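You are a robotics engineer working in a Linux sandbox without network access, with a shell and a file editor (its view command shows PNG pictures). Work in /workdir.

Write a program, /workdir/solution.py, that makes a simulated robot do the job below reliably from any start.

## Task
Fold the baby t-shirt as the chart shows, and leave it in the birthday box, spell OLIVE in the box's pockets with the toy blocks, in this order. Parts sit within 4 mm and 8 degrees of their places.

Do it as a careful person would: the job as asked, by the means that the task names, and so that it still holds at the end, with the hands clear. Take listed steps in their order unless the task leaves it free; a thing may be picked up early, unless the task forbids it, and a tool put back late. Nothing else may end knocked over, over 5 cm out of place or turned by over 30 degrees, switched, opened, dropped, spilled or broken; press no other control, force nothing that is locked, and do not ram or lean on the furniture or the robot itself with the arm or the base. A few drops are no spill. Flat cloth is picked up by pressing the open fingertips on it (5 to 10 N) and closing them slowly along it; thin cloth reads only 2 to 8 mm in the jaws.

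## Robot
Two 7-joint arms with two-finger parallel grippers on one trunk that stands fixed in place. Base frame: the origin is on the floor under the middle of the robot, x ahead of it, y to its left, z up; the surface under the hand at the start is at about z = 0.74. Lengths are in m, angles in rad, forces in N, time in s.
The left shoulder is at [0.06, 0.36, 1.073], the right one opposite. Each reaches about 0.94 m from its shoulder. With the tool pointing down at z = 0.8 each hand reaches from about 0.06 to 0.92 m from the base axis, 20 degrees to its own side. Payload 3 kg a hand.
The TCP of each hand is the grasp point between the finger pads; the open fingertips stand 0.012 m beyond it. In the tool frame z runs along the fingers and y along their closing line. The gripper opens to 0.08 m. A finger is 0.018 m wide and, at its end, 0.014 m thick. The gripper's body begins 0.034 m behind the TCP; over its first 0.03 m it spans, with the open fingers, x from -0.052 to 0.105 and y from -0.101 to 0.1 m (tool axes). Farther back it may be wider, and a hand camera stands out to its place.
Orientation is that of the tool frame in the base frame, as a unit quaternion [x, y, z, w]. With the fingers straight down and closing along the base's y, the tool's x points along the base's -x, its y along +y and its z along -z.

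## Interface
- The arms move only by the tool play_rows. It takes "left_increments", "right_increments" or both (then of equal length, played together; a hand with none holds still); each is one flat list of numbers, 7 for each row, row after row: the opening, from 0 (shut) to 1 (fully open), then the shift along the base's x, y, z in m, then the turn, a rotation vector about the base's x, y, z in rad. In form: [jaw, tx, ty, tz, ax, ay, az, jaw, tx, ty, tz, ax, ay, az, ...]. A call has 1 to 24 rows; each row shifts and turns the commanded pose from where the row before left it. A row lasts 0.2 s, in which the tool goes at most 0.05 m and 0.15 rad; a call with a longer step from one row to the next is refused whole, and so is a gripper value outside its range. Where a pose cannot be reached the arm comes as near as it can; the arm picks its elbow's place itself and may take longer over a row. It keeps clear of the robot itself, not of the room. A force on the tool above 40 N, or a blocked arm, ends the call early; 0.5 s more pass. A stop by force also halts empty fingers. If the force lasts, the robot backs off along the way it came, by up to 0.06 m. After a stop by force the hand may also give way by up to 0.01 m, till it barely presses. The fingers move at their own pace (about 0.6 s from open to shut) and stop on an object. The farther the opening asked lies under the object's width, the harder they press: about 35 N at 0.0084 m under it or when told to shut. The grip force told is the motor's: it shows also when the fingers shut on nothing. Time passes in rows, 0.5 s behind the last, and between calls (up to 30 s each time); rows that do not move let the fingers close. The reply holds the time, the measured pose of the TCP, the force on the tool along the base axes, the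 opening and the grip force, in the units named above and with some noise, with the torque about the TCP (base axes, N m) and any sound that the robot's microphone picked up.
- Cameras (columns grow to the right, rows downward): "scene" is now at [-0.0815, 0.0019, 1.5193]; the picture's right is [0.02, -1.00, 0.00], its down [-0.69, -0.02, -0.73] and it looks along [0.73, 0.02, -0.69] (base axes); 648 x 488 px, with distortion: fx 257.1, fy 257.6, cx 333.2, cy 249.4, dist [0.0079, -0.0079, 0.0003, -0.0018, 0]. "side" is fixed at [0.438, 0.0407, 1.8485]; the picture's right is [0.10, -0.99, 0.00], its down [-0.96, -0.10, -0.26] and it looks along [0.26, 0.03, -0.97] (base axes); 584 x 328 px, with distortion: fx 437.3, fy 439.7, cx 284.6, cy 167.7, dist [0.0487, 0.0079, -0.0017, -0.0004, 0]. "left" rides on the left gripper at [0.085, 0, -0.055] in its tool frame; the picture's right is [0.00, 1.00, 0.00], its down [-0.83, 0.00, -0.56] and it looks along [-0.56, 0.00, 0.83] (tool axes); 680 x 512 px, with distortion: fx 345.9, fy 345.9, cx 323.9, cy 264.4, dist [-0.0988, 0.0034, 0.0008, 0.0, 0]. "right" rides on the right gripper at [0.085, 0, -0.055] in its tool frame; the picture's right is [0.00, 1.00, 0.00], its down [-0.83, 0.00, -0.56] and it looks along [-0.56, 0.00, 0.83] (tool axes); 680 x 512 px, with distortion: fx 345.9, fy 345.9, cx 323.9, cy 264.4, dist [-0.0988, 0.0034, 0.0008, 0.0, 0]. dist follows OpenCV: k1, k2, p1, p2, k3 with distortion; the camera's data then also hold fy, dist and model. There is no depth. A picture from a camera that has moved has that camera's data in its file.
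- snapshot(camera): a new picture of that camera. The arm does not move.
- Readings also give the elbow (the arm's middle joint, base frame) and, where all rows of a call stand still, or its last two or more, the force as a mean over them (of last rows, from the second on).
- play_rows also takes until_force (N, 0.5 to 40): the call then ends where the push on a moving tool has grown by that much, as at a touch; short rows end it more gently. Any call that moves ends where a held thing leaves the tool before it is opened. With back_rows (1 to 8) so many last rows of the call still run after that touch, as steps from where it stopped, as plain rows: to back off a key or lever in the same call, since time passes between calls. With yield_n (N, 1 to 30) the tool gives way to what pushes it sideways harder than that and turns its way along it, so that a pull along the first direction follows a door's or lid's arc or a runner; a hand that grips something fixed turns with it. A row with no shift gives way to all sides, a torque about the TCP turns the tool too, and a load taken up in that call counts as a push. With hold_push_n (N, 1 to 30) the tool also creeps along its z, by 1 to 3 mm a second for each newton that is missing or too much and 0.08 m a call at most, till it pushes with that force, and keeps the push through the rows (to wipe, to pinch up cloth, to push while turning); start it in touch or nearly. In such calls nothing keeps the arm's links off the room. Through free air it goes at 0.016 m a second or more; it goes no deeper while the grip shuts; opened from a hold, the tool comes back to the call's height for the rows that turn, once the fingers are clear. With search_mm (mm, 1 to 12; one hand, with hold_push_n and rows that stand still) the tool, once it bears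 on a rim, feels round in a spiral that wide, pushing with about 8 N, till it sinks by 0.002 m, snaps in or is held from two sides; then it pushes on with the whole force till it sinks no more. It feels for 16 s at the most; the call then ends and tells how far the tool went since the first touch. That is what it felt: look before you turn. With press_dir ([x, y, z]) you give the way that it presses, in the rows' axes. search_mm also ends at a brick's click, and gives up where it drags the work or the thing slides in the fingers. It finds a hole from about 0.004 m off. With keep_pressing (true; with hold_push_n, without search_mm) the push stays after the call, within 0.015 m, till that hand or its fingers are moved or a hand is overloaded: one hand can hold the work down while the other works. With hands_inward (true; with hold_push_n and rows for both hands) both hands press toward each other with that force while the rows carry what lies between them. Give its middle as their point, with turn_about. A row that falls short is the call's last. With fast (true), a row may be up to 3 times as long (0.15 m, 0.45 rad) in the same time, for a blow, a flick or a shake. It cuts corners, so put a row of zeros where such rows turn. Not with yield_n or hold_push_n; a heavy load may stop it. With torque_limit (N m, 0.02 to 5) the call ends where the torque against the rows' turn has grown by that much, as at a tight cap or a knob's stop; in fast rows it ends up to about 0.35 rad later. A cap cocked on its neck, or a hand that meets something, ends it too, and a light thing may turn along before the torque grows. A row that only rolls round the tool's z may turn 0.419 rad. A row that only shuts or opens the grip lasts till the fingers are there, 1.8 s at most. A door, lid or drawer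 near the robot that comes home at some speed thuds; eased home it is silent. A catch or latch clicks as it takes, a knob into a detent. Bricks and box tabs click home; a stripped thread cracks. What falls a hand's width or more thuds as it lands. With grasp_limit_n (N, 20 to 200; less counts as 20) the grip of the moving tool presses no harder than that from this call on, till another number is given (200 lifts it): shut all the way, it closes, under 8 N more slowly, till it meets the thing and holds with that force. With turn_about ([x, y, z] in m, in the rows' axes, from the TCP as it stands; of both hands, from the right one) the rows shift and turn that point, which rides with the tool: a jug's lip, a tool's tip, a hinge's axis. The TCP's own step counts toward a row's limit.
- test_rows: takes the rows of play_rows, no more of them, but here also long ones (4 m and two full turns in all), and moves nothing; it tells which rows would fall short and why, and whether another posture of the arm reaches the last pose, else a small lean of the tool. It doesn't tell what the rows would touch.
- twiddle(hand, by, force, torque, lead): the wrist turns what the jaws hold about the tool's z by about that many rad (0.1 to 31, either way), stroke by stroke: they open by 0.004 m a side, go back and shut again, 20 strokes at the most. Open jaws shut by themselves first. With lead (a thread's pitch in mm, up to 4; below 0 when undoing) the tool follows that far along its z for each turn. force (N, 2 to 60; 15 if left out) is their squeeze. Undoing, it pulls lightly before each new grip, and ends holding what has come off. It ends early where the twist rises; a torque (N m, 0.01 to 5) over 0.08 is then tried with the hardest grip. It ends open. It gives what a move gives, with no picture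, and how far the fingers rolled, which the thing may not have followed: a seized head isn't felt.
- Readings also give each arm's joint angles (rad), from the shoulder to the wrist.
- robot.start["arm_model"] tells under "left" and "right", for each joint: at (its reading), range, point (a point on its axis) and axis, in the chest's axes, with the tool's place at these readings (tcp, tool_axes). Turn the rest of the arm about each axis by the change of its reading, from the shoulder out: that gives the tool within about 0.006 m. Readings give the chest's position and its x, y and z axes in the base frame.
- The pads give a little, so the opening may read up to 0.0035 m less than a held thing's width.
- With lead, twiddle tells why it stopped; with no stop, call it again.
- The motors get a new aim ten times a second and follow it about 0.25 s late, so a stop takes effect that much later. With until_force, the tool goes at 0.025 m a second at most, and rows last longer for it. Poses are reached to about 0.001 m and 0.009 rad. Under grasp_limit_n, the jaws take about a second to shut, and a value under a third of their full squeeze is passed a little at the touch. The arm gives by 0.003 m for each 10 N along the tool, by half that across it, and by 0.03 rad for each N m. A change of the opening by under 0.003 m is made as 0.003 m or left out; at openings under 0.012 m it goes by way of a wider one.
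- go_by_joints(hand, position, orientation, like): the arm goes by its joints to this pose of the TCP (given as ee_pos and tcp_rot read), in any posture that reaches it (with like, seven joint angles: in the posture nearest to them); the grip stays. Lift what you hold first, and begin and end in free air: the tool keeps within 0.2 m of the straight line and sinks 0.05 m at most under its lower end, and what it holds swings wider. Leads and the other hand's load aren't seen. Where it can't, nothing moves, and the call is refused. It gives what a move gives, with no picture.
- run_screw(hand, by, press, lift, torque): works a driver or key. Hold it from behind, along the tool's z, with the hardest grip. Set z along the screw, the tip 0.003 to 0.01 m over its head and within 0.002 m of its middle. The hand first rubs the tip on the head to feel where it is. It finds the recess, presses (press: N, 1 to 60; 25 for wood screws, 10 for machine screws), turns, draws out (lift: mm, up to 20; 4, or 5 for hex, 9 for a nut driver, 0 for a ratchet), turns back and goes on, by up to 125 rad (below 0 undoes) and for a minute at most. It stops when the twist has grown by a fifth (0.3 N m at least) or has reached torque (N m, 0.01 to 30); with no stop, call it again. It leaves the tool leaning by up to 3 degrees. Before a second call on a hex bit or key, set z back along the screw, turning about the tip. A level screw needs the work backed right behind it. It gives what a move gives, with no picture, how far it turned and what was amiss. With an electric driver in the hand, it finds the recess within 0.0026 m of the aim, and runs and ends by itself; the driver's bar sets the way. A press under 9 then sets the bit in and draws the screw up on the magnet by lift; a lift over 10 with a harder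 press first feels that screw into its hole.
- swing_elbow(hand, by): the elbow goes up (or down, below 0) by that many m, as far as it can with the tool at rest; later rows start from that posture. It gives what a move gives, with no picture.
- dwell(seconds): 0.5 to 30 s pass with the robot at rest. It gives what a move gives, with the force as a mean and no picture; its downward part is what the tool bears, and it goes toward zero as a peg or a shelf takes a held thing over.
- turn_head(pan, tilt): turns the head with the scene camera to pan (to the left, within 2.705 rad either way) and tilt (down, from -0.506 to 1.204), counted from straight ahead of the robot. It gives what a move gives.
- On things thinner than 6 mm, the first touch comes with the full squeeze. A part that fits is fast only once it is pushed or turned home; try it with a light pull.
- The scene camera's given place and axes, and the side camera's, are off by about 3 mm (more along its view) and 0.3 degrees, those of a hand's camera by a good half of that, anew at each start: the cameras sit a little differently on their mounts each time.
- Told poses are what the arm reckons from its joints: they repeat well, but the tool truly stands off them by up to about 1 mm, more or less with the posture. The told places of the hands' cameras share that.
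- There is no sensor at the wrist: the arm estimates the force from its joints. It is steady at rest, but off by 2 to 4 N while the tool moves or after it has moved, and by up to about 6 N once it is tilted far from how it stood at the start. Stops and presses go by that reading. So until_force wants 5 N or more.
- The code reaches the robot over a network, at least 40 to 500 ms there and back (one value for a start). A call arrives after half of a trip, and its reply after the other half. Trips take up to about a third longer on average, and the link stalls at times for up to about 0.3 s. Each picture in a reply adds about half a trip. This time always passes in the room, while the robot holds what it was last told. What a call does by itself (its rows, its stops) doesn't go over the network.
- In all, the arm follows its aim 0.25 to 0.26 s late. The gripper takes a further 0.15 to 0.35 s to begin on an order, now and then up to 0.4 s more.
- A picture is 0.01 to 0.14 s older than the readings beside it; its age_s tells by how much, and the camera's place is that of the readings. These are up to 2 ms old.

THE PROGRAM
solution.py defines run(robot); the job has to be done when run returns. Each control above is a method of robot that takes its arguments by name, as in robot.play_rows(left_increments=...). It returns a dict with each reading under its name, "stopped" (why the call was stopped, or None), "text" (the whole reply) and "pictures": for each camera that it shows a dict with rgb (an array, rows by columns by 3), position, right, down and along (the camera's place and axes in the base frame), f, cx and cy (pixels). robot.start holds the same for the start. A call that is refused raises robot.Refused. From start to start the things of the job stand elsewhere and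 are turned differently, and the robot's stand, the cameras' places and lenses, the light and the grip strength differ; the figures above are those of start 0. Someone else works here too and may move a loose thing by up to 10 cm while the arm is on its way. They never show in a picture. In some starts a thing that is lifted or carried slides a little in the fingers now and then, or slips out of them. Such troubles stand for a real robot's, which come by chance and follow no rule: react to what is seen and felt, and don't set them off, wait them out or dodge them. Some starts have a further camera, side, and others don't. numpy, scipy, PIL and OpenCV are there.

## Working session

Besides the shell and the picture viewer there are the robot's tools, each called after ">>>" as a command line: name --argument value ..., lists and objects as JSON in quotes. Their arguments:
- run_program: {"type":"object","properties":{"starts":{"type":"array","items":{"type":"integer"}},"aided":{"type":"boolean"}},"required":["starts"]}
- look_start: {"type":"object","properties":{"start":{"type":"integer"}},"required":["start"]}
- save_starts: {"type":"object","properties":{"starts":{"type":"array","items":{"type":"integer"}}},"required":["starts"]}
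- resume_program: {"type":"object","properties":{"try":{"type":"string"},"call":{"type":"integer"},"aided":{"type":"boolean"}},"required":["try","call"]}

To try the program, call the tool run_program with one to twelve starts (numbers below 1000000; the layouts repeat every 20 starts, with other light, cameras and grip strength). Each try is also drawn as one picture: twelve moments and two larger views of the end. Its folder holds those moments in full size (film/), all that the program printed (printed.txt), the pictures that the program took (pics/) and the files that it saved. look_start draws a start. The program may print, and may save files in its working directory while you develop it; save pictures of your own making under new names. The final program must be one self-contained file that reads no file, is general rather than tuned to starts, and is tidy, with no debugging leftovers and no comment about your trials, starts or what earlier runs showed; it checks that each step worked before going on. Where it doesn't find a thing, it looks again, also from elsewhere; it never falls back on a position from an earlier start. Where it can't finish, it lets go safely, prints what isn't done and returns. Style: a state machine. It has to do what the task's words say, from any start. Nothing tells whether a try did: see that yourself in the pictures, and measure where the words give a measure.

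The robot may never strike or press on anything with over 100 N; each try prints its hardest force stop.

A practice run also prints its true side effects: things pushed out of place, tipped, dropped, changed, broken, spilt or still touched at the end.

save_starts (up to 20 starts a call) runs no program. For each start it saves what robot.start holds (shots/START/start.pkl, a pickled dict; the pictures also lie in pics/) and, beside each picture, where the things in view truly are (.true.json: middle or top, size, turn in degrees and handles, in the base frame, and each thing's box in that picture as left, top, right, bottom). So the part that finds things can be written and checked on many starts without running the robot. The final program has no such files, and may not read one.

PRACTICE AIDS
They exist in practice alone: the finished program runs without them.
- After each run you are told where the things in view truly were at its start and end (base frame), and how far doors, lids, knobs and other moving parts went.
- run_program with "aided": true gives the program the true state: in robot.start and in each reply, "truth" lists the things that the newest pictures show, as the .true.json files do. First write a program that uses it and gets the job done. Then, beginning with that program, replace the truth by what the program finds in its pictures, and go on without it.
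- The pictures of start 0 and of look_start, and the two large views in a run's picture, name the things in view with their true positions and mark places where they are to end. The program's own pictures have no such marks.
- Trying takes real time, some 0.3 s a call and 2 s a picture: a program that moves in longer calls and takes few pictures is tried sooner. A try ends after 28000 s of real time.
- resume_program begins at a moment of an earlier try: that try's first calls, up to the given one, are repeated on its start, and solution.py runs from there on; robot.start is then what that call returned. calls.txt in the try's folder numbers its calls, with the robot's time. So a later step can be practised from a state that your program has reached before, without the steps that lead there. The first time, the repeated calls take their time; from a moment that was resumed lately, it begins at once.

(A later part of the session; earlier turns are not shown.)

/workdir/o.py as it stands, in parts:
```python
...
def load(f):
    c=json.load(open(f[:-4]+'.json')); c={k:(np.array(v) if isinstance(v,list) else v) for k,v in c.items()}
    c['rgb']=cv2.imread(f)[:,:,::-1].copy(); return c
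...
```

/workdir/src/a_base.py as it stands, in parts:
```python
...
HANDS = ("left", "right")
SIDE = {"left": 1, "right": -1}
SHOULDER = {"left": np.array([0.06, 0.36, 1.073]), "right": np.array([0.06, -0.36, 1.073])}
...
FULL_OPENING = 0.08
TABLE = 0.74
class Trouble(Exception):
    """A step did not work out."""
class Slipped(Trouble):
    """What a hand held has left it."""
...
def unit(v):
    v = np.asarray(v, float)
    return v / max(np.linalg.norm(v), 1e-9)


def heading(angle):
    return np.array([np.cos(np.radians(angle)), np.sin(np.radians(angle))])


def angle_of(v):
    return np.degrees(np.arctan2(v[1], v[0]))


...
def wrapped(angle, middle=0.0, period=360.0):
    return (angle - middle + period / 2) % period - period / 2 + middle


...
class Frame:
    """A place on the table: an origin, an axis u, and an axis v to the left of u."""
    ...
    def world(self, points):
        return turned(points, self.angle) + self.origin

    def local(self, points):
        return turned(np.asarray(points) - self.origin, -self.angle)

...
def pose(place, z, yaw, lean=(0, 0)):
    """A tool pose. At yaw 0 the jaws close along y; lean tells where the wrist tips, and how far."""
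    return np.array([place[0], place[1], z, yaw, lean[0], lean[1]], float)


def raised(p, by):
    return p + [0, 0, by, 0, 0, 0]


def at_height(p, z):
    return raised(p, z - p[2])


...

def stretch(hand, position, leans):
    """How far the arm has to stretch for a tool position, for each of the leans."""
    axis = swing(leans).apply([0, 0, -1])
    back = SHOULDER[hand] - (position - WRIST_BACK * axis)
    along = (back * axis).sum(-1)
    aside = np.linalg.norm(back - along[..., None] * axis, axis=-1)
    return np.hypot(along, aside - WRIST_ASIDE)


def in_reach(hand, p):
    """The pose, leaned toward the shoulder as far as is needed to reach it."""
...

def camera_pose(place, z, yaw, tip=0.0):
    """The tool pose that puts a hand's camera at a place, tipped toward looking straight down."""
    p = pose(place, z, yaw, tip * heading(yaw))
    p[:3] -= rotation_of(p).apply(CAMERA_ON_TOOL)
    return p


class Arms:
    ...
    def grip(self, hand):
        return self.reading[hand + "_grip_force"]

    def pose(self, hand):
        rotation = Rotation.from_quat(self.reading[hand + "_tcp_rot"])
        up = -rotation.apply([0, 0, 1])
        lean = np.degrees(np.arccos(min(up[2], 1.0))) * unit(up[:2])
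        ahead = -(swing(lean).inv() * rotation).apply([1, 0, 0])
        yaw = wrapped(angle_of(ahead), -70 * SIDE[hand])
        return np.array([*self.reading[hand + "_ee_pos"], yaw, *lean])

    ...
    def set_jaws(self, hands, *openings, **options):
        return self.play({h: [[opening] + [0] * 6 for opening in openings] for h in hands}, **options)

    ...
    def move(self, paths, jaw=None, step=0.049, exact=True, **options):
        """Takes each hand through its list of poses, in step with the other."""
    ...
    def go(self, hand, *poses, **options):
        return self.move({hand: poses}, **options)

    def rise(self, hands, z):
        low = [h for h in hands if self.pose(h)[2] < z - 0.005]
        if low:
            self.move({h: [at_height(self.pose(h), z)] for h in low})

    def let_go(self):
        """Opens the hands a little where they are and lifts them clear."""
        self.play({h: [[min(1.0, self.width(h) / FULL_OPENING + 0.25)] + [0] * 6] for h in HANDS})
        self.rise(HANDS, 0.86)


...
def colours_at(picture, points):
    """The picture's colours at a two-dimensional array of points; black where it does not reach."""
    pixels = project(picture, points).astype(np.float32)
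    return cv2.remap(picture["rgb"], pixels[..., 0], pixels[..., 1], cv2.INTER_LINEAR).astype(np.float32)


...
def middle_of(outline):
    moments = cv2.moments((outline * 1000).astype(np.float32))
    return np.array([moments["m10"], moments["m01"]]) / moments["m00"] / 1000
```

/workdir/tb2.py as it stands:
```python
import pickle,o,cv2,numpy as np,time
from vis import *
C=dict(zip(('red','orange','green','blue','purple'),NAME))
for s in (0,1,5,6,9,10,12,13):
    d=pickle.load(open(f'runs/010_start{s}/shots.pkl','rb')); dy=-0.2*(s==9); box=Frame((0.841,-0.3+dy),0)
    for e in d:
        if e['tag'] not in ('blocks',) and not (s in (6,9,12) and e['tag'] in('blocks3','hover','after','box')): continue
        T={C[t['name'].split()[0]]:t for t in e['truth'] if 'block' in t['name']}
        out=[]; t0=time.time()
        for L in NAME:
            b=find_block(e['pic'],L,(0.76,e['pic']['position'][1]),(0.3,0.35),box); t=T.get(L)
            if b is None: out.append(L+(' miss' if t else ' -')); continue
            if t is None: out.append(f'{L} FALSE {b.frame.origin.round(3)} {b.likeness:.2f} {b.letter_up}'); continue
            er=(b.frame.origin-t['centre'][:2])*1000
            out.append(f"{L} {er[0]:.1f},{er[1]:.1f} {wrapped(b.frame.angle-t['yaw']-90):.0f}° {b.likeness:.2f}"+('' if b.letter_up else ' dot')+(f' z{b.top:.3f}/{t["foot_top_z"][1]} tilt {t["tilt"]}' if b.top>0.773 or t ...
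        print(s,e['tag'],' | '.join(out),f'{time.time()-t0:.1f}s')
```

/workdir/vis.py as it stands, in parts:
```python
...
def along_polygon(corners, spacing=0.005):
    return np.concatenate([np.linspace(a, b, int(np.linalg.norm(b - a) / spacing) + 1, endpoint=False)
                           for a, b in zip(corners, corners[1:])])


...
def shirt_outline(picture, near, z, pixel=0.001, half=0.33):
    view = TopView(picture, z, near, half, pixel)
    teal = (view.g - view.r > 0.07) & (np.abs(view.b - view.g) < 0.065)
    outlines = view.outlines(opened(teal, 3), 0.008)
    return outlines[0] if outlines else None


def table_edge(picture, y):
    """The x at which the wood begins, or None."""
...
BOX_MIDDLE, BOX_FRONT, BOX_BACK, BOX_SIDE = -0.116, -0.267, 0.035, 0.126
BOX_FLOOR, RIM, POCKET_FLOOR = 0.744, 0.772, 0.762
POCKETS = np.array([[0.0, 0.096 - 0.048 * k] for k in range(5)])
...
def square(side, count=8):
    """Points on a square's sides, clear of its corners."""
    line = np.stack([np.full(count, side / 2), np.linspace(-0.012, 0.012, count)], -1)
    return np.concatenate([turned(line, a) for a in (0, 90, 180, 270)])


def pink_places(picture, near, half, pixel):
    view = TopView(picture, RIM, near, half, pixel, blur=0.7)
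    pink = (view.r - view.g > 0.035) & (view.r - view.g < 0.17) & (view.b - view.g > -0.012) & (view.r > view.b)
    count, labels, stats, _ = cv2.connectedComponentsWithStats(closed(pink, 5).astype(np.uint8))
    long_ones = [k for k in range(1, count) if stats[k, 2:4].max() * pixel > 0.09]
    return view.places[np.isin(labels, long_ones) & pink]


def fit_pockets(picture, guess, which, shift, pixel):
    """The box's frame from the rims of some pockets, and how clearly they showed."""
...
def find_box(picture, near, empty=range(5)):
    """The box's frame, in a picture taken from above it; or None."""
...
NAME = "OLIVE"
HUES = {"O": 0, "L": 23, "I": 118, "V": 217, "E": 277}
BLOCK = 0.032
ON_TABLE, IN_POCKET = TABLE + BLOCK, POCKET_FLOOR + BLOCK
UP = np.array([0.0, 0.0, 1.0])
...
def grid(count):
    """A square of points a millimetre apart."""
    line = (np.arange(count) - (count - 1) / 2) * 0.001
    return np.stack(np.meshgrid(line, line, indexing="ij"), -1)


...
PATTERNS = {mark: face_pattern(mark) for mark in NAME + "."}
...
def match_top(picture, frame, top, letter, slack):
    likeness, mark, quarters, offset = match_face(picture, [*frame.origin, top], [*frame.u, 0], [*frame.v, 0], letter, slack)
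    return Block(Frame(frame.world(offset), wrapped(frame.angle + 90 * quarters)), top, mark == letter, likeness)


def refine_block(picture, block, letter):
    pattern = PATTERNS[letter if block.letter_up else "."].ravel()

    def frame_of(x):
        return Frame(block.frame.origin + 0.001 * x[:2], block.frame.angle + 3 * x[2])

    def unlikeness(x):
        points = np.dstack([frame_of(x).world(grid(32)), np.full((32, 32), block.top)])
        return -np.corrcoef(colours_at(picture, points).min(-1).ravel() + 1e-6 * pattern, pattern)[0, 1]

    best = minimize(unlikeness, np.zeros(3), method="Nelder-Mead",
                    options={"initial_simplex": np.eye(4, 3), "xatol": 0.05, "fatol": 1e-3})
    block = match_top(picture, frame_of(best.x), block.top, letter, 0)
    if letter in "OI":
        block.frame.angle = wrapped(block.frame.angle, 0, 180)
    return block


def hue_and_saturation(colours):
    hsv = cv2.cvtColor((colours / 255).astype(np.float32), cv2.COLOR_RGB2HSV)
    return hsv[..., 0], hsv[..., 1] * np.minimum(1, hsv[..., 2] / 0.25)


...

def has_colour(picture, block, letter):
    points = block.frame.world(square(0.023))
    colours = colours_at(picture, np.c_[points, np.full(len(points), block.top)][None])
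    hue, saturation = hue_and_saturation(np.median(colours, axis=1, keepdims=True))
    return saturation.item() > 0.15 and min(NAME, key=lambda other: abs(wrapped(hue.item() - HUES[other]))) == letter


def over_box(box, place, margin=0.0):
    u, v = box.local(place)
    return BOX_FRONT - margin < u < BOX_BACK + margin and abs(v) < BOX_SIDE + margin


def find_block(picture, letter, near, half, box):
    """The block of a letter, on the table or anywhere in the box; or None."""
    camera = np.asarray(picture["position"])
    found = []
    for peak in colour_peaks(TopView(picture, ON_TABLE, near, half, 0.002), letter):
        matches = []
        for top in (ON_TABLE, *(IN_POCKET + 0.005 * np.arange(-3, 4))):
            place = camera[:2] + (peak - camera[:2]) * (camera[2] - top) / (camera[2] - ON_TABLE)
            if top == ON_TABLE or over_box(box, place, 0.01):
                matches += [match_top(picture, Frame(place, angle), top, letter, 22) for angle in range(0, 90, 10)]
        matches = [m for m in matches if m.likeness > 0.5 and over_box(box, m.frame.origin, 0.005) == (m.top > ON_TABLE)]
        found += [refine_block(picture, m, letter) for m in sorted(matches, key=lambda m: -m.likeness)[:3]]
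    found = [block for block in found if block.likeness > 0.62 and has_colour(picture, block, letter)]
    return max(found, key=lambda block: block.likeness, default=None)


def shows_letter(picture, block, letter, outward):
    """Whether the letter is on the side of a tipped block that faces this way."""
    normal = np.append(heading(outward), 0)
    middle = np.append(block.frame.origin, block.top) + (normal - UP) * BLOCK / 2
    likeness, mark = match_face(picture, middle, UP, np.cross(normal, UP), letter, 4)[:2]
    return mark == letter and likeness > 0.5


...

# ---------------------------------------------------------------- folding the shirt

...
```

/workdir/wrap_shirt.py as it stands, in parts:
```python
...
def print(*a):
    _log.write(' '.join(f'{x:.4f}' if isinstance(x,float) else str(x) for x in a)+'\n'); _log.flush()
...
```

View /workdir/v/a.png

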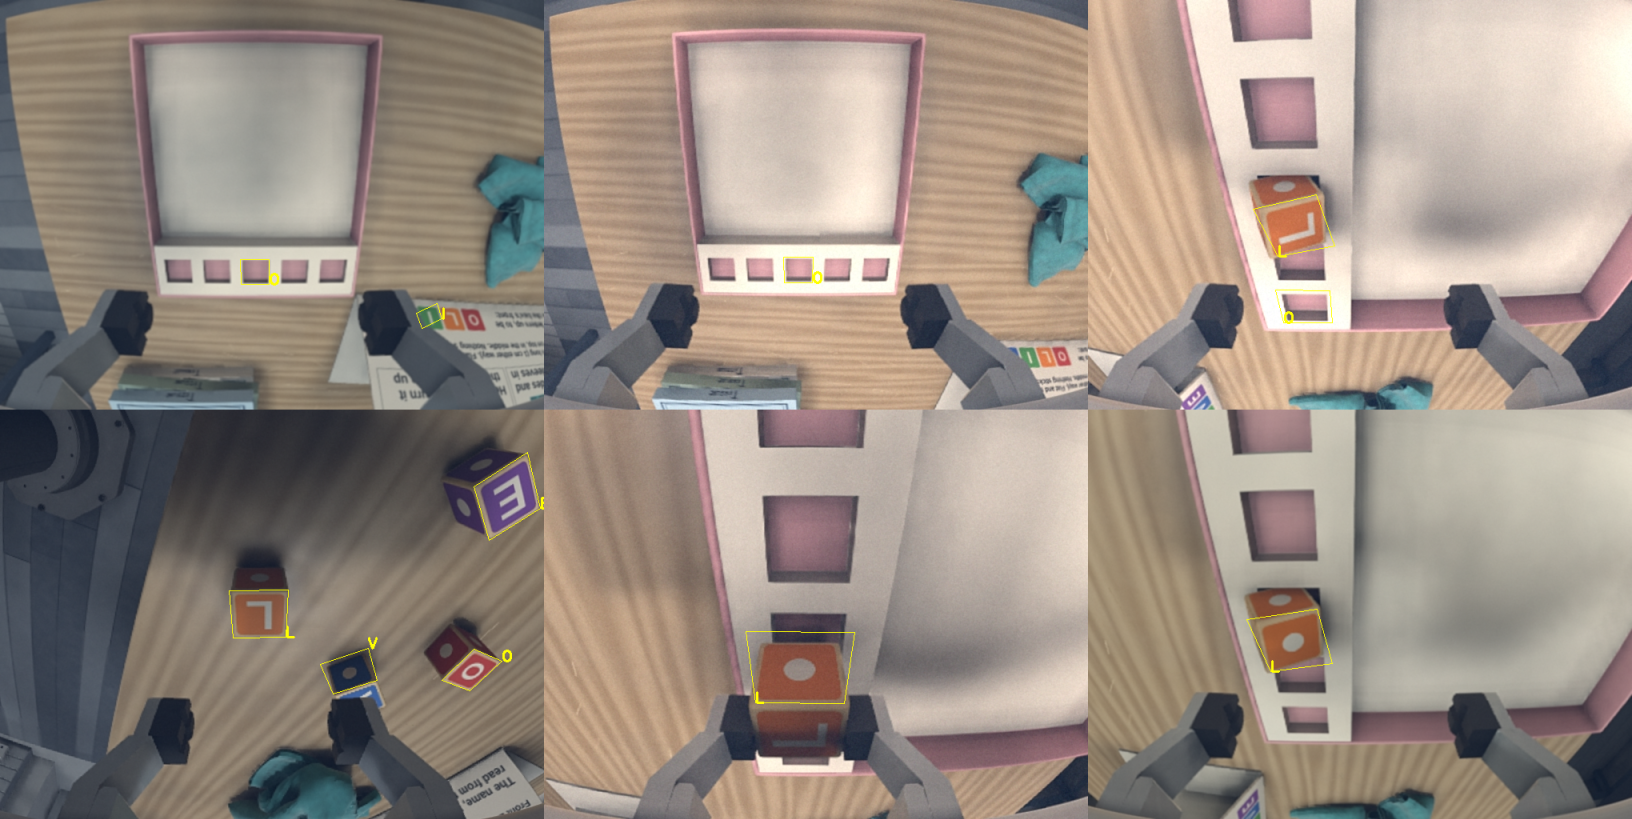

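```bash
cd /workdir && python3 - <<'P'
p='/workdir/src/cc_block_vision.py'; s=open(p).read()
s=s.replace('''HUES = {"O": 0, "L": 23, "I": 118, "V": 217, "E": 277}
''','''HUES = {"O": 0, "L": 23, "I": 118, "V": 217, "E": 277}
LEAST_SATURATION = {"O": 0.36, "L": 0.38, "I": 0.2, "V": 0.3, "E": 0.18}
''')
a=s.index("def has_colour"); b=s.index("def over_box")
s=s[:a]+'''def has_colour(picture, block, letter):
    points = block.frame.world(square(0.023))
    colours = colours_at(picture, np.c_[points, np.full(len(points), block.top)][None])
    hue, saturation = (x.item() for x in hue_and_saturation(np.median(colours, axis=1, keepdims=True)))
    return saturation > LEAST_SATURATION[letter] and min(NAME, key=lambda n: abs(wrapped(hue - HUES[n]))) == letter


'''+s[b:]
s=s.replace('''    pattern = PATTERNS[letter if block.letter_up else "."].ravel()

    def frame_of(x):
        return Frame(block.frame.origin + 0.001 * x[:2], block.frame.angle + 3 * x[2])

    def unlikeness(x):
        points = np.dstack([frame_of(x).world(grid(32)), np.full((32, 32), block.top)])
        return -np.corrcoef(colours_at(picture, points).min(-1).ravel() + 1e-6 * pattern, pattern)[0, 1]
''','''    pattern = PATTERNS[letter if block.letter_up else "."]

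    def frame_of(x):
        return Frame(block.frame.origin + 0.001 * x[:2], block.frame.angle + 3 * x[2])

    def unlikeness(x):
        return -cv2.matchTemplate(white_on_top(picture, frame_of(x), block.top), pattern, cv2.TM_CCOEFF_NORMED).item()
''')
s=s.replace('''def refine_block''','''def white_on_top(picture, frame, top):
    return colours_at(picture, np.dstack([frame.world(grid(32)), np.full((32, 32), top)])).min(-1)


def refine_block''')
s=s.replace('''    block = match_top(picture, frame_of(best.x), block.top, letter, 0)
    if letter in "OI":
        block.frame.angle = wrapped(block.frame.angle, 0, 180)
    return block
''','''    return match_top(picture, frame_of(best.x), block.top, letter, 0)
''')
s=s.replace('''    found = [block for block in found if block.likeness > 0.62 and has_colour(picture, block, letter)]
    return max(found, key=lambda block: block.likeness, default=None)
''','''    found = [block for block in found if block.likeness > 0.67 and has_colour(picture, block, letter)]
    # A side face can pass for a top, but it lies in the shade.
    return max(found, default=None,
               key=lambda b: b.likeness + 0.1 * b.letter_up + 0.1 * np.log(white_on_top(picture, b.frame, b.top).std()))
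''')
open(p,'w').write(s)

p='/workdir/src/a_base.py'; s=open(p).read()
s=s.replace('''def camera_pose(''','''def easy_yaw(hand, place):
    """The yaw in the middle of the wrist's range at a place."""
    return angle_of(place[:2] - SHOULDER[hand][:2]) - 45 * SIDE[hand]


def camera_pose(''')
s=s.replace('''        yaw = wrapped(angle_of(ahead), -70 * SIDE[hand])
        return np.array([*self.reading[hand + "_ee_pos"], yaw, *lean])''','''        position = np.array(self.reading[hand + "_ee_pos"])
        return np.array([*position, wrapped(angle_of(ahead), easy_yaw(hand, position)), *lean])''')
open(p,'w').write(s)

p='/workdir/src/e_shirt.py'; s=open(p).read()
a=s.index("# ---------------------------------------------------------------- folding the shirt")
open(p,'w').write(s[a:])
P
cat > src/dd_machine.py <<'P'
# ---------------------------------------------------------------- the state machine

class Machine:
    """Runs states: each is a method that does one step and returns the next state, or None at the end."""

    MOST_STEPS, MOST_TROUBLES = 40, 8

    def __init__(self, arms, room):
        self.arms, self.room = arms, room
        self.visits = Counter()

    def recover(self, state):
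        """Makes the hands safe after a state went wrong, and names the state to go on with."""
        self.arms.let_go()
        return state

    def run(self, state):
        troubles = 0
        while state:
            self.visits[state.__name__] += 1
            if sum(self.visits.values()) > self.MOST_STEPS or troubles > self.MOST_TROUBLES:
                raise Trouble(f"too many tries; the last step was {state.__name__}")
            print(f"{self.arms.reading['time_s']:.0f} s: {state.__name__}")
            try:
                state = state()
            except Trouble as trouble:
                print("   ", trouble)
                troubles += 1
                state = self.recover(state)
P
cat > src/d_room.py <<'P'
# ---------------------------------------------------------------- where things are

class Room:
    """Keeps track of the table's edge, the heap and the box."""

    def __init__(self, arms):
        self.arms = arms
        self.heap = self.edge = self.box = None
        self.read_scene(arms.robot.start["pictures"].get("scene") or arms.picture("scene"))
        for pan in (0.0, -0.4, 0.4):
            if self.heap is not None and self.edge and self.box:
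                return
            self.look_round(pan)
        if self.heap is None or not self.edge or not self.box:
            raise Trouble("the shirt, the table or the box is not to be seen")

    def read_scene(self, picture):
        outline = shirt_outline(picture, (0.72, 0.0), 0.76, 0.003, (0.25, 0.7))
        if outline is not None:
            self.heap = middle_of(outline)
            self.edge = self.edge or table_edge(picture, self.heap[1])
        self.box = rough_box(picture) or self.box

    def look_round(self, pan):
        """Looks with the head's camera, with the hands out of its way."""
        self.arms.rise(HANDS, 0.9)
        self.arms.move({h: [pose((0.4, 0.55 * SIDE[h]), 1.0, 0)] for h in HANDS}, exact=False)
        self.arms.robot.turn_head(pan=pan, tilt=0.8)
        self.read_scene(self.arms.picture("scene"))

    def look_at_box(self, empty=range(5)):
        """Finds the box anew with the right hand's camera, and gives the picture."""
        for attempt, z in enumerate((1.08, 1.18, 1.1)):
            if attempt == 2:
                self.look_round(-0.3)
            middle = self.box.world([BOX_MIDDLE, 0])
            self.arms.go("right", camera_pose(middle - (0.065, 0), z, 0, 16), jaw=1.0)
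            picture = self.arms.picture("right")
            box = find_box(picture, middle, empty)
            print("    box", box and (box.origin, box.angle))
            if box:
                self.box = box
                return picture
        raise Trouble("the box is not to be seen")
P
cat >> src/c_box_vision.py <<'P'


def rough_box(picture):
    """The box's frame to within a few centimetres, from afar; or None."""
    pink = pink_places(picture, (0.73, -0.1), (0.22, 0.65), 0.003)
    if len(pink) < 30:
        return None
    pink = pink[np.abs(pink[:, 1] - np.median(pink[:, 1])) < 2.2 * BOX_SIDE]
    return Frame((pink[:, 0].min() - BOX_FRONT + 0.02, (pink[:, 1].min() + pink[:, 1].max()) / 2), 0)
P
cat > src/f_blocks.py <<'P'
# ---------------------------------------------------------------- spelling the name

BELOW_TOP, HOVER, CARRY = 0.005, 0.08, 0.84
UPRIGHT_REACH, FARTHEST, WRIST_RANGE = 0.783, 0.872, 140
BLOCK_OPENING = 0.56
BLOCK_EDGE = along_polygon(BLOCK / 2 * np.array([[1, 1], [1, -1], [-1, -1], [-1, 1], [1, 1]]))
BOX_EDGE = along_polygon(np.array([[BOX_BACK, BOX_SIDE], [BOX_BACK, -BOX_SIDE], [BOX_FRONT, -BOX_SIDE],
                                   [BOX_FRONT, BOX_SIDE], [BOX_BACK, BOX_SIDE]]))

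Grasp = namedtuple("Grasp", "hand pose opening")


def distance_from(hand, place):
    return np.linalg.norm(place[:2] - SHOULDER[hand][:2])


def wrist_twist(hand, place, yaw):
    return abs(yaw - easy_yaw(hand, place))


class SpellName(Machine):
    """The left hand brings each block to the middle of the table; the right hand sets it into its pocket."""

    MOST_STEPS, MOST_TROUBLES = 110, 14

    def __init__(self, arms, room):
        super().__init__(arms, room)
        self.blocks = {}
        self.seated = set()
        self.letter = NAME[0]
        self.first_look = room.heap[1] + 0.27
        self.extra = np.zeros((0, 2))

    def rest(self, hand):
        return pose((0.5, min(0.42 * SIDE[hand], self.room.box.origin[1] - 0.1) if hand == "right" else 0.42), 0.98, 0)

    def pocket(self, letter):
        return self.room.box.world(POCKETS[NAME.index(letter)])

    # -- planning

    def obstacles(self, letter):
        """Points on the edges of all that stands as high as the fingertips when they take this block."""
        tips = self.blocks[letter].top - BELOW_TOP - 0.014
        edges = [b.frame.world(BLOCK_EDGE) for n, b in self.blocks.items() if n != letter and b.top > tips]
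        return np.concatenate(edges + [self.room.box.world(BOX_EDGE) if RIM > tips else np.full((1, 2), 9.0), self.extra])

    def clearance(self, letter, grasp):
        """The gap between the things around and the open fingers, or the body of a leaning hand."""
        u, v = Frame(grasp.pose[:2], grasp.pose[3]).local(self.obstacles(letter)).T
        gap = np.maximum(np.abs(u) - 0.012, np.abs(v) - grasp.opening * FULL_OPENING / 2 - 0.018).min()
        if np.linalg.norm(grasp.pose[4:]) > 15:
            gap = min(gap, np.maximum(np.abs(u - 0.075) - 0.055, np.abs(v) - 0.105).min())
        return gap

    def upright_grasp(self, letter, hand, angle):
        """The grasp from straight above, turned by an angle from the block's letter."""
        block = self.blocks[letter]
        yaw = wrapped(block.frame.angle + angle, easy_yaw(hand, block.frame.origin))
        return Grasp(hand, pose(block.frame.origin, block.top - BELOW_TOP, yaw), BLOCK_OPENING)

    def far_grasp(self, letter, hand):
        """The grasp with the arm stretched out; the jaws turn the block square as they shut."""
        frame = self.blocks[letter].frame
        back = SHOULDER[hand][:2] - frame.origin
        short = np.clip(np.linalg.norm(back) - FARTHEST, 0.0, 0.016)
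        yaw = wrapped(angle_of(back), easy_yaw(hand, frame.origin))
        width = BLOCK * np.abs(heading(yaw - frame.angle)).sum()
        place = frame.origin + short * unit(back)
        return Grasp(hand, in_reach(hand, pose(place, ON_TABLE - 0.007, yaw)), (width + 0.014) / FULL_OPENING)

    def best_grasp(self, letter, turn=0.0):
        """The grasp with room for the fingers, and for the wrist to turn the block by so much."""
        block = self.blocks[letter]
        hand = min(HANDS, key=lambda h: distance_from(h, block.frame.origin))
        if distance_from(hand, block.frame.origin) > UPRIGHT_REACH and block.top == ON_TABLE:
            return self.far_grasp(letter, hand)

        def worth(grasp):
            twist = max(wrist_twist(hand, grasp.pose, grasp.pose[3]), wrist_twist(hand, self.middle(), grasp.pose[3] + turn))
            return min(self.clearance(letter, grasp), 0.008) - twist * 2e-5 - 0.1 * (twist > WRIST_RANGE)

        return max((self.upright_grasp(letter, hand, angle) for angle in (0, 90, 180, 270)), key=worth)

    def ready(self, letter):
        """Whether the right hand can take this block as its pocket needs it."""
        block, grasp = self.blocks[letter], self.upright_grasp(letter, "right", 90)
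        return (block.letter_up and block.top == ON_TABLE and distance_from("right", grasp.pose) < UPRIGHT_REACH
                and wrist_twist("right", grasp.pose, grasp.pose[3]) < WRIST_RANGE and self.clearance(letter, grasp) > 0)

    def middle(self):
        return np.array([self.room.edge + 0.14, 0.0])

    def free_spot(self, letter, room):
        """A place that both hands reach, with so much room around it or else the most."""
        spots = [self.middle() + (x, y) for x in np.arange(-0.05, 0.1, 0.01) for y in np.arange(-0.2, 0.2, 0.01)]
        spots = np.array([spot for spot in spots if not over_box(self.room.box, spot)
                          and max(distance_from(h, spot) for h in HANDS) < UPRIGHT_REACH - 0.015])
        taken = [b.frame.world(BLOCK_EDGE) for n, b in self.blocks.items() if n != letter]
        gaps = cKDTree(np.concatenate(taken + [self.room.box.world(BOX_EDGE), self.extra])).query(spots)[0]
        return spots[np.argmax(np.minimum(gaps, room) - 0.1 * np.linalg.norm(spots - self.middle(), axis=1))]

    # -- looking

    def visit(self, hand, goal, jaw=None):
        """Takes a hand to a pose, and the other one out of its way."""
        self.arms.rise(HANDS, CARRY)
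        other = HANDS[hand == "left"]
        if np.linalg.norm(self.arms.pose(other)[:2] - goal[:2]) < 0.3:
            self.arms.go(other, self.rest(other), exact=False)
        self.arms.move({hand: [goal], other: [self.rest(other)]}, jaw={hand: jaw})

    def note(self, letter, block):
        if letter in "OI":
            before = self.blocks[letter].frame.angle if letter in self.blocks else self.room.box.angle
            block.frame.angle = wrapped(block.frame.angle, before, 180)
        self.blocks[letter] = block
        print("    saw", letter, block.frame.origin, block.frame.angle, block[1:])

    def look_closely(self, grasp):
        """Looks at the block from above its grasp, and tells whether it lies as was thought."""
        before = self.blocks[self.letter]
        self.visit(grasp.hand, raised(grasp.pose, HOVER), jaw=1.0)
        block = find_block(self.arms.picture(grasp.hand), self.letter, before.frame.origin, 0.13, self.room.box)
        if block is None:
            raise Trouble(f"the {self.letter} is no longer where it was")
        self.note(self.letter, block)
        turn = wrapped(block.frame.angle - before.frame.angle, 0, 360 if block.letter_up else 90)
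        return (np.linalg.norm(block.frame.origin - before.frame.origin) < 0.015 and abs(turn) < 15
                and block.letter_up == before.letter_up)

    def sits_in_pocket(self, picture, letter, slack):
        guess = Frame(self.pocket(letter), self.room.box.angle)
        block = refine_block(picture, match_top(picture, guess, IN_POCKET, letter, 10), letter)
        turn = wrapped(block.frame.angle - guess.angle, 0, 180 if letter in "OI" else 360)
        print("    seat", letter, (block.frame.origin - guess.origin) * 1000, turn, block[1:])
        if not (block.letter_up and block.likeness > 0.72 and abs(turn) < 5
                and np.linalg.norm(block.frame.origin - guess.origin) < slack):
            return False
        self.blocks[letter] = block
        return True

    # -- handling blocks

    def holds_block(self, hand):
        return self.arms.grip(hand) > 5 and 0.024 < self.arms.width(hand) < 0.048

    def take(self, grasp):
        """Grasps the block and lifts it; gives the pose at which it was grasped."""
        hand = grasp.hand
        self.arms.go(hand, raised(grasp.pose, 0.022), jaw=grasp.opening, step=0.02)
        if self.arms.go(hand, grasp.pose, until_force=12):
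            raise Trouble("the fingers came down on something")
        self.arms.set_jaws([hand], 0.0)
        held = self.arms.pose(hand)
        print("    took", (held - grasp.pose) * [1000, 1000, 1000, 1, 1, 1], held[3:], self.arms.width(hand), self.arms.grip(hand))
        if not self.holds_block(hand):
            raise Trouble("the jaws did not shut on a block")
        self.arms.go(hand, at_height(held, max(CARRY, held[2] + 0.05)))
        return held

    def set_down(self, hand, goal):
        self.arms.go(hand, at_height(goal, self.arms.pose(hand)[2]), raised(goal, 0.016))
        if not self.holds_block(hand):
            raise Slipped("the block has left the jaws")
        self.arms.go(hand, raised(goal, -0.003), until_force=6)
        print("    down", self.arms.pose(hand) - goal)
        self.arms.set_jaws([hand], self.arms.width(hand) / FULL_OPENING + 0.2)
        self.arms.rise([hand], CARRY)

    def shift_block(self, turn, room):
        """Carries the block to a free spot and turns it on the way."""
        letter, grasp = self.letter, self.best_grasp(self.letter, turn)
        block, leaning = self.blocks[letter], grasp.pose[4:].any()
        spot = self.free_spot(letter, 0.14 if leaning else room)
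        held = self.take(grasp)
        if leaning:
            turn = wrapped(held[3] - block.frame.angle, 0, 90)
        z = held[2] - (block.top - ON_TABLE)
        self.set_down(grasp.hand, pose(spot, z, held[3] + (0 if leaning else turn), held[4:]))
        self.blocks[letter] = block._replace(frame=Frame(spot, block.frame.angle + turn), top=ON_TABLE)

    def letter_side(self, hand):
        """The way that a tipped block's letter faces; if no side shows it, any side will do."""
        frame = self.blocks[self.letter].frame
        sides = [wrapped(frame.angle + 90 * k, 180) for k in range(4)]
        for first in (0, 2):
            yaw = min((wrapped(sides[first] + 180 + aside, easy_yaw(hand, frame.origin)) for aside in (20, 45, 70)),
                      key=lambda y: max(wrist_twist(hand, frame.origin, y), 125) + 0.01 * abs(wrapped(y - frame.angle - 45, 0, 90)))
            self.visit(hand, pose(frame.origin - 0.025 * heading(yaw), 0.83, yaw), jaw=1.0)
            picture = self.arms.picture(hand)
            for side in sides[first:first + 2]:
                if shows_letter(picture, self.blocks[self.letter], self.letter, side):
                    return side
        return min(sides, key=lambda side: abs(side - 180))

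    def recover(self, state):
        for hand in filter(self.holds_block, HANDS):
            try:
                self.arms.rise([hand], CARRY)
                self.set_down(hand, pose(self.free_spot(self.letter, 0.07), ON_TABLE - BELOW_TOP, self.arms.pose(hand)[3]))
            except Trouble as trouble:
                print("   ", trouble)
        self.arms.let_go()
        return self.survey

    # -- states

    def survey(self):
        """Finds the box, the blocks that sit in their pockets, and the other blocks."""
        self.visit("right", camera_pose(self.room.box.world([BOX_MIDDLE - 0.065, 0]), 1.08, 0, 16), jaw=1.0)
        picture = self.room.look_at_box([k for k, n in enumerate(NAME) if n not in self.seated])
        self.blocks = {}
        self.seated = {n for n in NAME if self.sits_in_pocket(picture, n, 0.006 if n in self.seated else 0.003)}
        looks = [("left", 0.64, self.first_look, 0), ("right", 0.64, 0.0, 0), ("left", 0.66, 0.55, 0),
                 ("right", 0.66, -0.6, 0), ("left", 0.75, 0.3, -90), ("right", 0.75, -0.3, 90), None]
        for look in looks:
            for letter in [n for n in NAME if n not in self.blocks]:
                block = find_block(picture, letter, (0.75, picture["position"][1]), (0.24, 0.34), self.room.box)
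                if block:
                    self.note(letter, block)
            if len(self.blocks) == len(NAME) or look is None:
                break
            hand, x, y, yaw = look
            self.visit(hand, camera_pose((x, y), 1.1, yaw, 12), jaw=1.0)
            picture = self.arms.picture(hand)
        return self.choose if set(self.blocks) - self.seated else None

    def choose(self):
        """Picks the next letter, or first a block that is in its way."""
        loose = [n for n in NAME if n in self.blocks and n not in self.seated]
        if not loose:
            return self.survey
        strays = [n for n in loose if self.blocks[n].top > ON_TABLE]
        others = sorted((n for n in loose[1:] if not self.ready(n)),
                        key=lambda n: np.linalg.norm(self.blocks[n].frame.origin - self.blocks[loose[0]].frame.origin))
        free = [n for n in loose[:1] + others if self.ready(n) or self.clearance(n, self.best_grasp(n)) > 0]
        self.letter = (strays + free + loose)[0]
        print("    letter", self.letter)
        block = self.blocks[self.letter]
        if self.ready(self.letter):
            return self.insert
        at_hand = block.top == ON_TABLE and np.linalg.norm(block.frame.origin - self.middle()) < 0.16
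        return self.roll if at_hand and not block.letter_up else self.fetch

    def fetch(self):
        """Brings the block to the middle of the table, with its letter upright."""
        def turn():
            block = self.blocks[self.letter]
            return wrapped(self.room.box.angle - block.frame.angle, 0, 360 if block.letter_up else 90)

        if self.look_closely(self.best_grasp(self.letter, turn())):
            self.shift_block(turn(), 0.08)
        return self.choose

    def roll(self):
        """Turns a tipped block's letter toward the robot, and then up."""
        hand = self.best_grasp(self.letter).hand
        if not self.look_closely(self.best_grasp(self.letter)):
            return self.choose
        self.shift_block(180 - self.letter_side(hand), 0.14)
        hand = self.best_grasp(self.letter).hand
        if not self.look_closely(self.upright_grasp(self.letter, hand, 90 * round((180 - self.blocks[self.letter].frame.angle) / 90))):
            return self.choose
        block = self.blocks[self.letter]
        yaw = wrapped(block.frame.angle, 180, 90) - 360 * (hand == "left")
        grasp = Grasp(hand, pose(block.frame.origin + 0.006 * heading(yaw), 0.763, yaw, 45 * heading(yaw)), BLOCK_OPENING)
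        self.arms.go(hand, raised(grasp.pose, 0.06))
        self.take(grasp)
        self.set_down(hand, pose(block.frame.origin, 0.77, yaw, -24 * heading(yaw)))
        return self.survey

    def insert(self):
        """Sets the block into its pocket, and looks whether it sits there."""
        letter, arms = self.letter, self.arms
        if not self.look_closely(self.upright_grasp(letter, "right", 90)):
            return self.choose
        held = self.take(self.upright_grasp(letter, "right", 90))
        in_hand = Frame(held[:2], held[3]).local(self.blocks[letter].frame.origin)[0]
        above_foot = held[2] - TABLE
        yaw = self.room.box.angle + 90
        arms.go("right", pose(self.pocket(letter) + 0.02 * heading(yaw), 0.85, yaw))
        first = NAME.index(letter)
        empty = [k for k in range(first, min(first + 2, len(NAME))) if NAME[k] not in self.seated]
        box, clearness = fit_pockets(arms.picture("right"), self.room.box, empty, 0.008, 0.0004)
        print("    pockets", box.origin, box.angle, clearness)
        if clearness < 0.1:
            raise Trouble("the pocket is not where it was")
        self.room.box, yaw = box, box.angle + 90
        goal = pose(self.pocket(letter) - in_hand * heading(yaw), RIM + above_foot, yaw)
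        lean = in_reach("right", raised(goal, POCKET_FLOOR - RIM))[4:]
        goal = pose(goal[:2] + above_foot * np.radians(lean), goal[2], yaw, lean)
        arms.go("right", at_height(goal, 0.84), raised(goal, 0.009), step=0.02)
        print("    over", (arms.pose("right") - goal) * [1000, 1000, 1000, 1, 1, 1], lean)
        arms.go("right", raised(goal, 0.005))
        print("    over", (arms.pose("right") - goal) * [1000, 1000, 1000, 1, 1, 1])
        arms.go("right", raised(goal, POCKET_FLOOR - RIM), until_force=6)
        print("    touch", (arms.pose("right") - goal) * [1000, 1000, 1000, 1, 1, 1])
        if arms.pose("right")[2] > goal[2] - 0.005:
            arms.set_jaws(["right"], 0.0, 0.0, hold_push_n=8, search_mm=4)
            print("    felt", (arms.pose("right") - goal) * [1000, 1000, 1000, 1, 1, 1], arms.reading["text"][:300])
        if arms.pose("right")[2] > goal[2] - 0.003:
            raise Trouble("the block does not go into its pocket")
        arms.set_jaws(["right"], 0.52)
        arms.go("right", at_height(arms.pose("right"), 0.82), pose(self.pocket(letter), 0.87, yaw))
        if not self.sits_in_pocket(arms.picture("right"), letter, 0.003):
            raise Trouble("the block does not sit in its pocket")
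        self.seated.add(letter)
        return self.choose
P
./mk.sh && python3 tb2.py | grep -E "box|after|hover" ; cat fake2.py; python3 - <<'P'
import pickle,numpy as np
from vis import *
for s in range(20):
    st=pickle.load(open(f'shots/{s}/start.pkl','rb')); b=rough_box(st['pictures']['scene']); print(s,b and b.origin.round(3),end='; ')
P
```

```text
6 box O miss | L miss | I miss | V miss | E miss 0.7s
6 hover O 1.0,-0.4 180° 0.91 | L 0.6,-0.2 1° 0.87 | I 1.3,-0.6 -1° 0.79 | V 0.5,-0.1 -1° 0.89 | E 0.9,-0.3 -1° 0.68 0.6s
6 hover O miss | L 1.1,-2.3 90° 0.78 dot z0.772/0.772 tilt 90 | I miss | V miss | E miss 0.3s
6 after O miss | L -7.4,-4.9 10° 0.76 dot z0.804/0.806 tilt 117 | I miss | V miss | E miss 0.9s
9 box O miss | L miss | I miss | V miss | E miss 0.7s
9 hover O 2.0,-0.8 1° 0.94 | L 0.4,-1.5 1° 0.93 | I miss | V -24.4,19.6 -4° 0.85 dot | E 1.0,-1.0 0° 0.89 0.4s
9 hover O 3.4,1.5 0° 0.91 | L 1.4,1.2 -0° 0.90 | I miss | V 1.9,1.1 0° 0.94 | E 3.1,1.1 1° 0.87 0.7s
9 after O miss | L -4.9,4.6 17° 0.72 z0.794/0.805 tilt 27 | I miss | V miss | E miss 1.0s
12 box O miss | L miss | I miss | V miss | E miss 0.7s
12 hover O -1.1,1.4 -0° 0.84 | L -0.3,0.5 1° 0.86 | I miss | V -1.1,1.0 0° 0.87 | E -0.8,2.1 0° 0.78 0.5s
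12 hover O miss | L 1.6,-3.5 1° 0.90 | I miss | V miss | E miss 0.3s
12 after O miss | L -5.3,-0.6 14° 0.73 z0.794/0.805 tilt 26 | I miss | V miss | E miss 0.9s
"""dry run with scripted outlines"""
import sys,pickle,numpy as np,o
from scipy.spatial.transform import Rotation as Rot
import solution as S
class Fake:
    class Refused(Exception): pass
    def __init__(s,k):
        s.start=pickle.load(open(f'shots/{k}/start.pkl','rb')); s.st=dict(s.start); s.st['stopped']=None; s.worst=0
    def play_rows(s,left_increments=None,right_increments=None,**kw):
        tr={}
        for h,rows in (('left',left_increments),('right',right_increments)):
            if not rows: continue
            rows=np.array(rows).reshape(-1,7); assert len(rows)<=24
            p=np.array(s.st[h+'_ee_pos']); q=Rot.from_quat(s.st[h+'_tcp_rot']); tr[h]=[]
            for r in rows:
                assert 0<=r[0]<=1 and np.linalg.norm(r[1:4])<=0.05 and np.linalg.norm(r[4:])<=0.15,(h,r)
                p=p+r[1:4]; q=Rot.from_rotvec(r[4:])*q; tr[h].append((p,q))
            s.st[h+'_ee_pos']=p.round(4).tolist(); s.st[h+'_tcp_rot']=q.as_quat().tolist(); s.st[h+'_width']=max(0.003,r[0]*0.08); s.st[h+'_grip_force']=30 if r[0]==0 else 0
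        s.st["time_s"]+=0.5+0.2*len(left_increments or right_increments)/7
        if VERB:
            a=S.Arms.__new__(S.Arms); a.reading=s.st
            S.print('         ',f"{s.st['time_s']:.1f}",a.pose('left').round(3),a.pose('right').round(3),kw or '')
        return dict(s.st)
    def dwell(s,seconds): return dict(s.st)
    def snapshot(s,camera):
        if camera=='scene': return {'pictures':s.start['pictures']}
        return {'pictures':{camera:o.load('runs/002_start0/pics/007_left.png')}}
def poly(fr,c): c=np.array(c,float); return fr.world(S.along_polygon(np.vstack([c,c[:1]]),0.001))
H=S.SHIRT_HALF
def look(self,z,yaw=-90):
    real(self,z,yaw) if not self.visits['smooth'] else moves(self,z,yaw)
    v=self.visits; l=self.lane
    if not v['smooth']: return S.shirt_outline(self.picture,(0.77,0.1),0.748)+(0,l-0.045)
    if not v['draw_in']:
        far=H*[1,-1]
        if v['smooth']<4: far=far.copy(); far[-2,1]=-0.1
        return poly(S.Frame((0.6,l+0.165),104),np.vstack([H,far[::-1]]))
    if not v['turn_strip']:
        fr=S.Frame((0.6,l+0.165),104) if v['draw_in']==1 else S.Frame((0.728,l+0.165),92)
        return poly(fr,np.vstack([H,[[-0.34,-0.073],[-0.022,-0.075],[0,-0.042]]]))
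    if not v['turn_into_box']: return poly(S.Frame(self.middle,self.axis),[[0.17,0.042],[0.148,0.075],[-0.17,0.075],[-0.17,-0.075],[0.148,-0.075],[0.17,-0.042]])
    return poly(S.Frame(self.middle,self.axis),[[0.09,0.042],[0.07,0.075],[-0.09,0.075],[-0.09,-0.075],[0.07,-0.075],[0.09,-0.042]])
real=S.FoldShirt.look
def moves(self,z,yaw):
    try: real(self,z,yaw)
    except S.Trouble as t:
        if 'not in view' not in str(t): raise
S.FoldShirt.look=look
VERB=len(sys.argv)>2
for k in eval(sys.argv[1]): S.run(Fake(k))
0 [ 0.839 -0.302]; 1 [ 0.833 -0.294]; 2 [ 0.83  -0.288]; 3 [ 0.827 -0.298]; 4 [ 0.824 -0.292]; 5 [ 0.824 -0.292]; 6 [ 0.827 -0.29 ]; 7 [ 0.833 -0.3  ]; 8 [ 0.833 -0.29 ]; 9 [ 0.833 -0.489]; 10 [ 0.836 -0.3  ]; 11 [ 0.83  -0.297]; 12 [ 0.83 -0.3 ]; 13 [ 0.83  -0.294]; 14 [ 0.809 -0.291]; 15 [ 0.83  -0.291]; 16 [ 0.833 -0.297]; 17 [ 0.83  -0.288]; 18 [ 0.839 -0.298]; 19 [ 0.836 -0.288]; 
```

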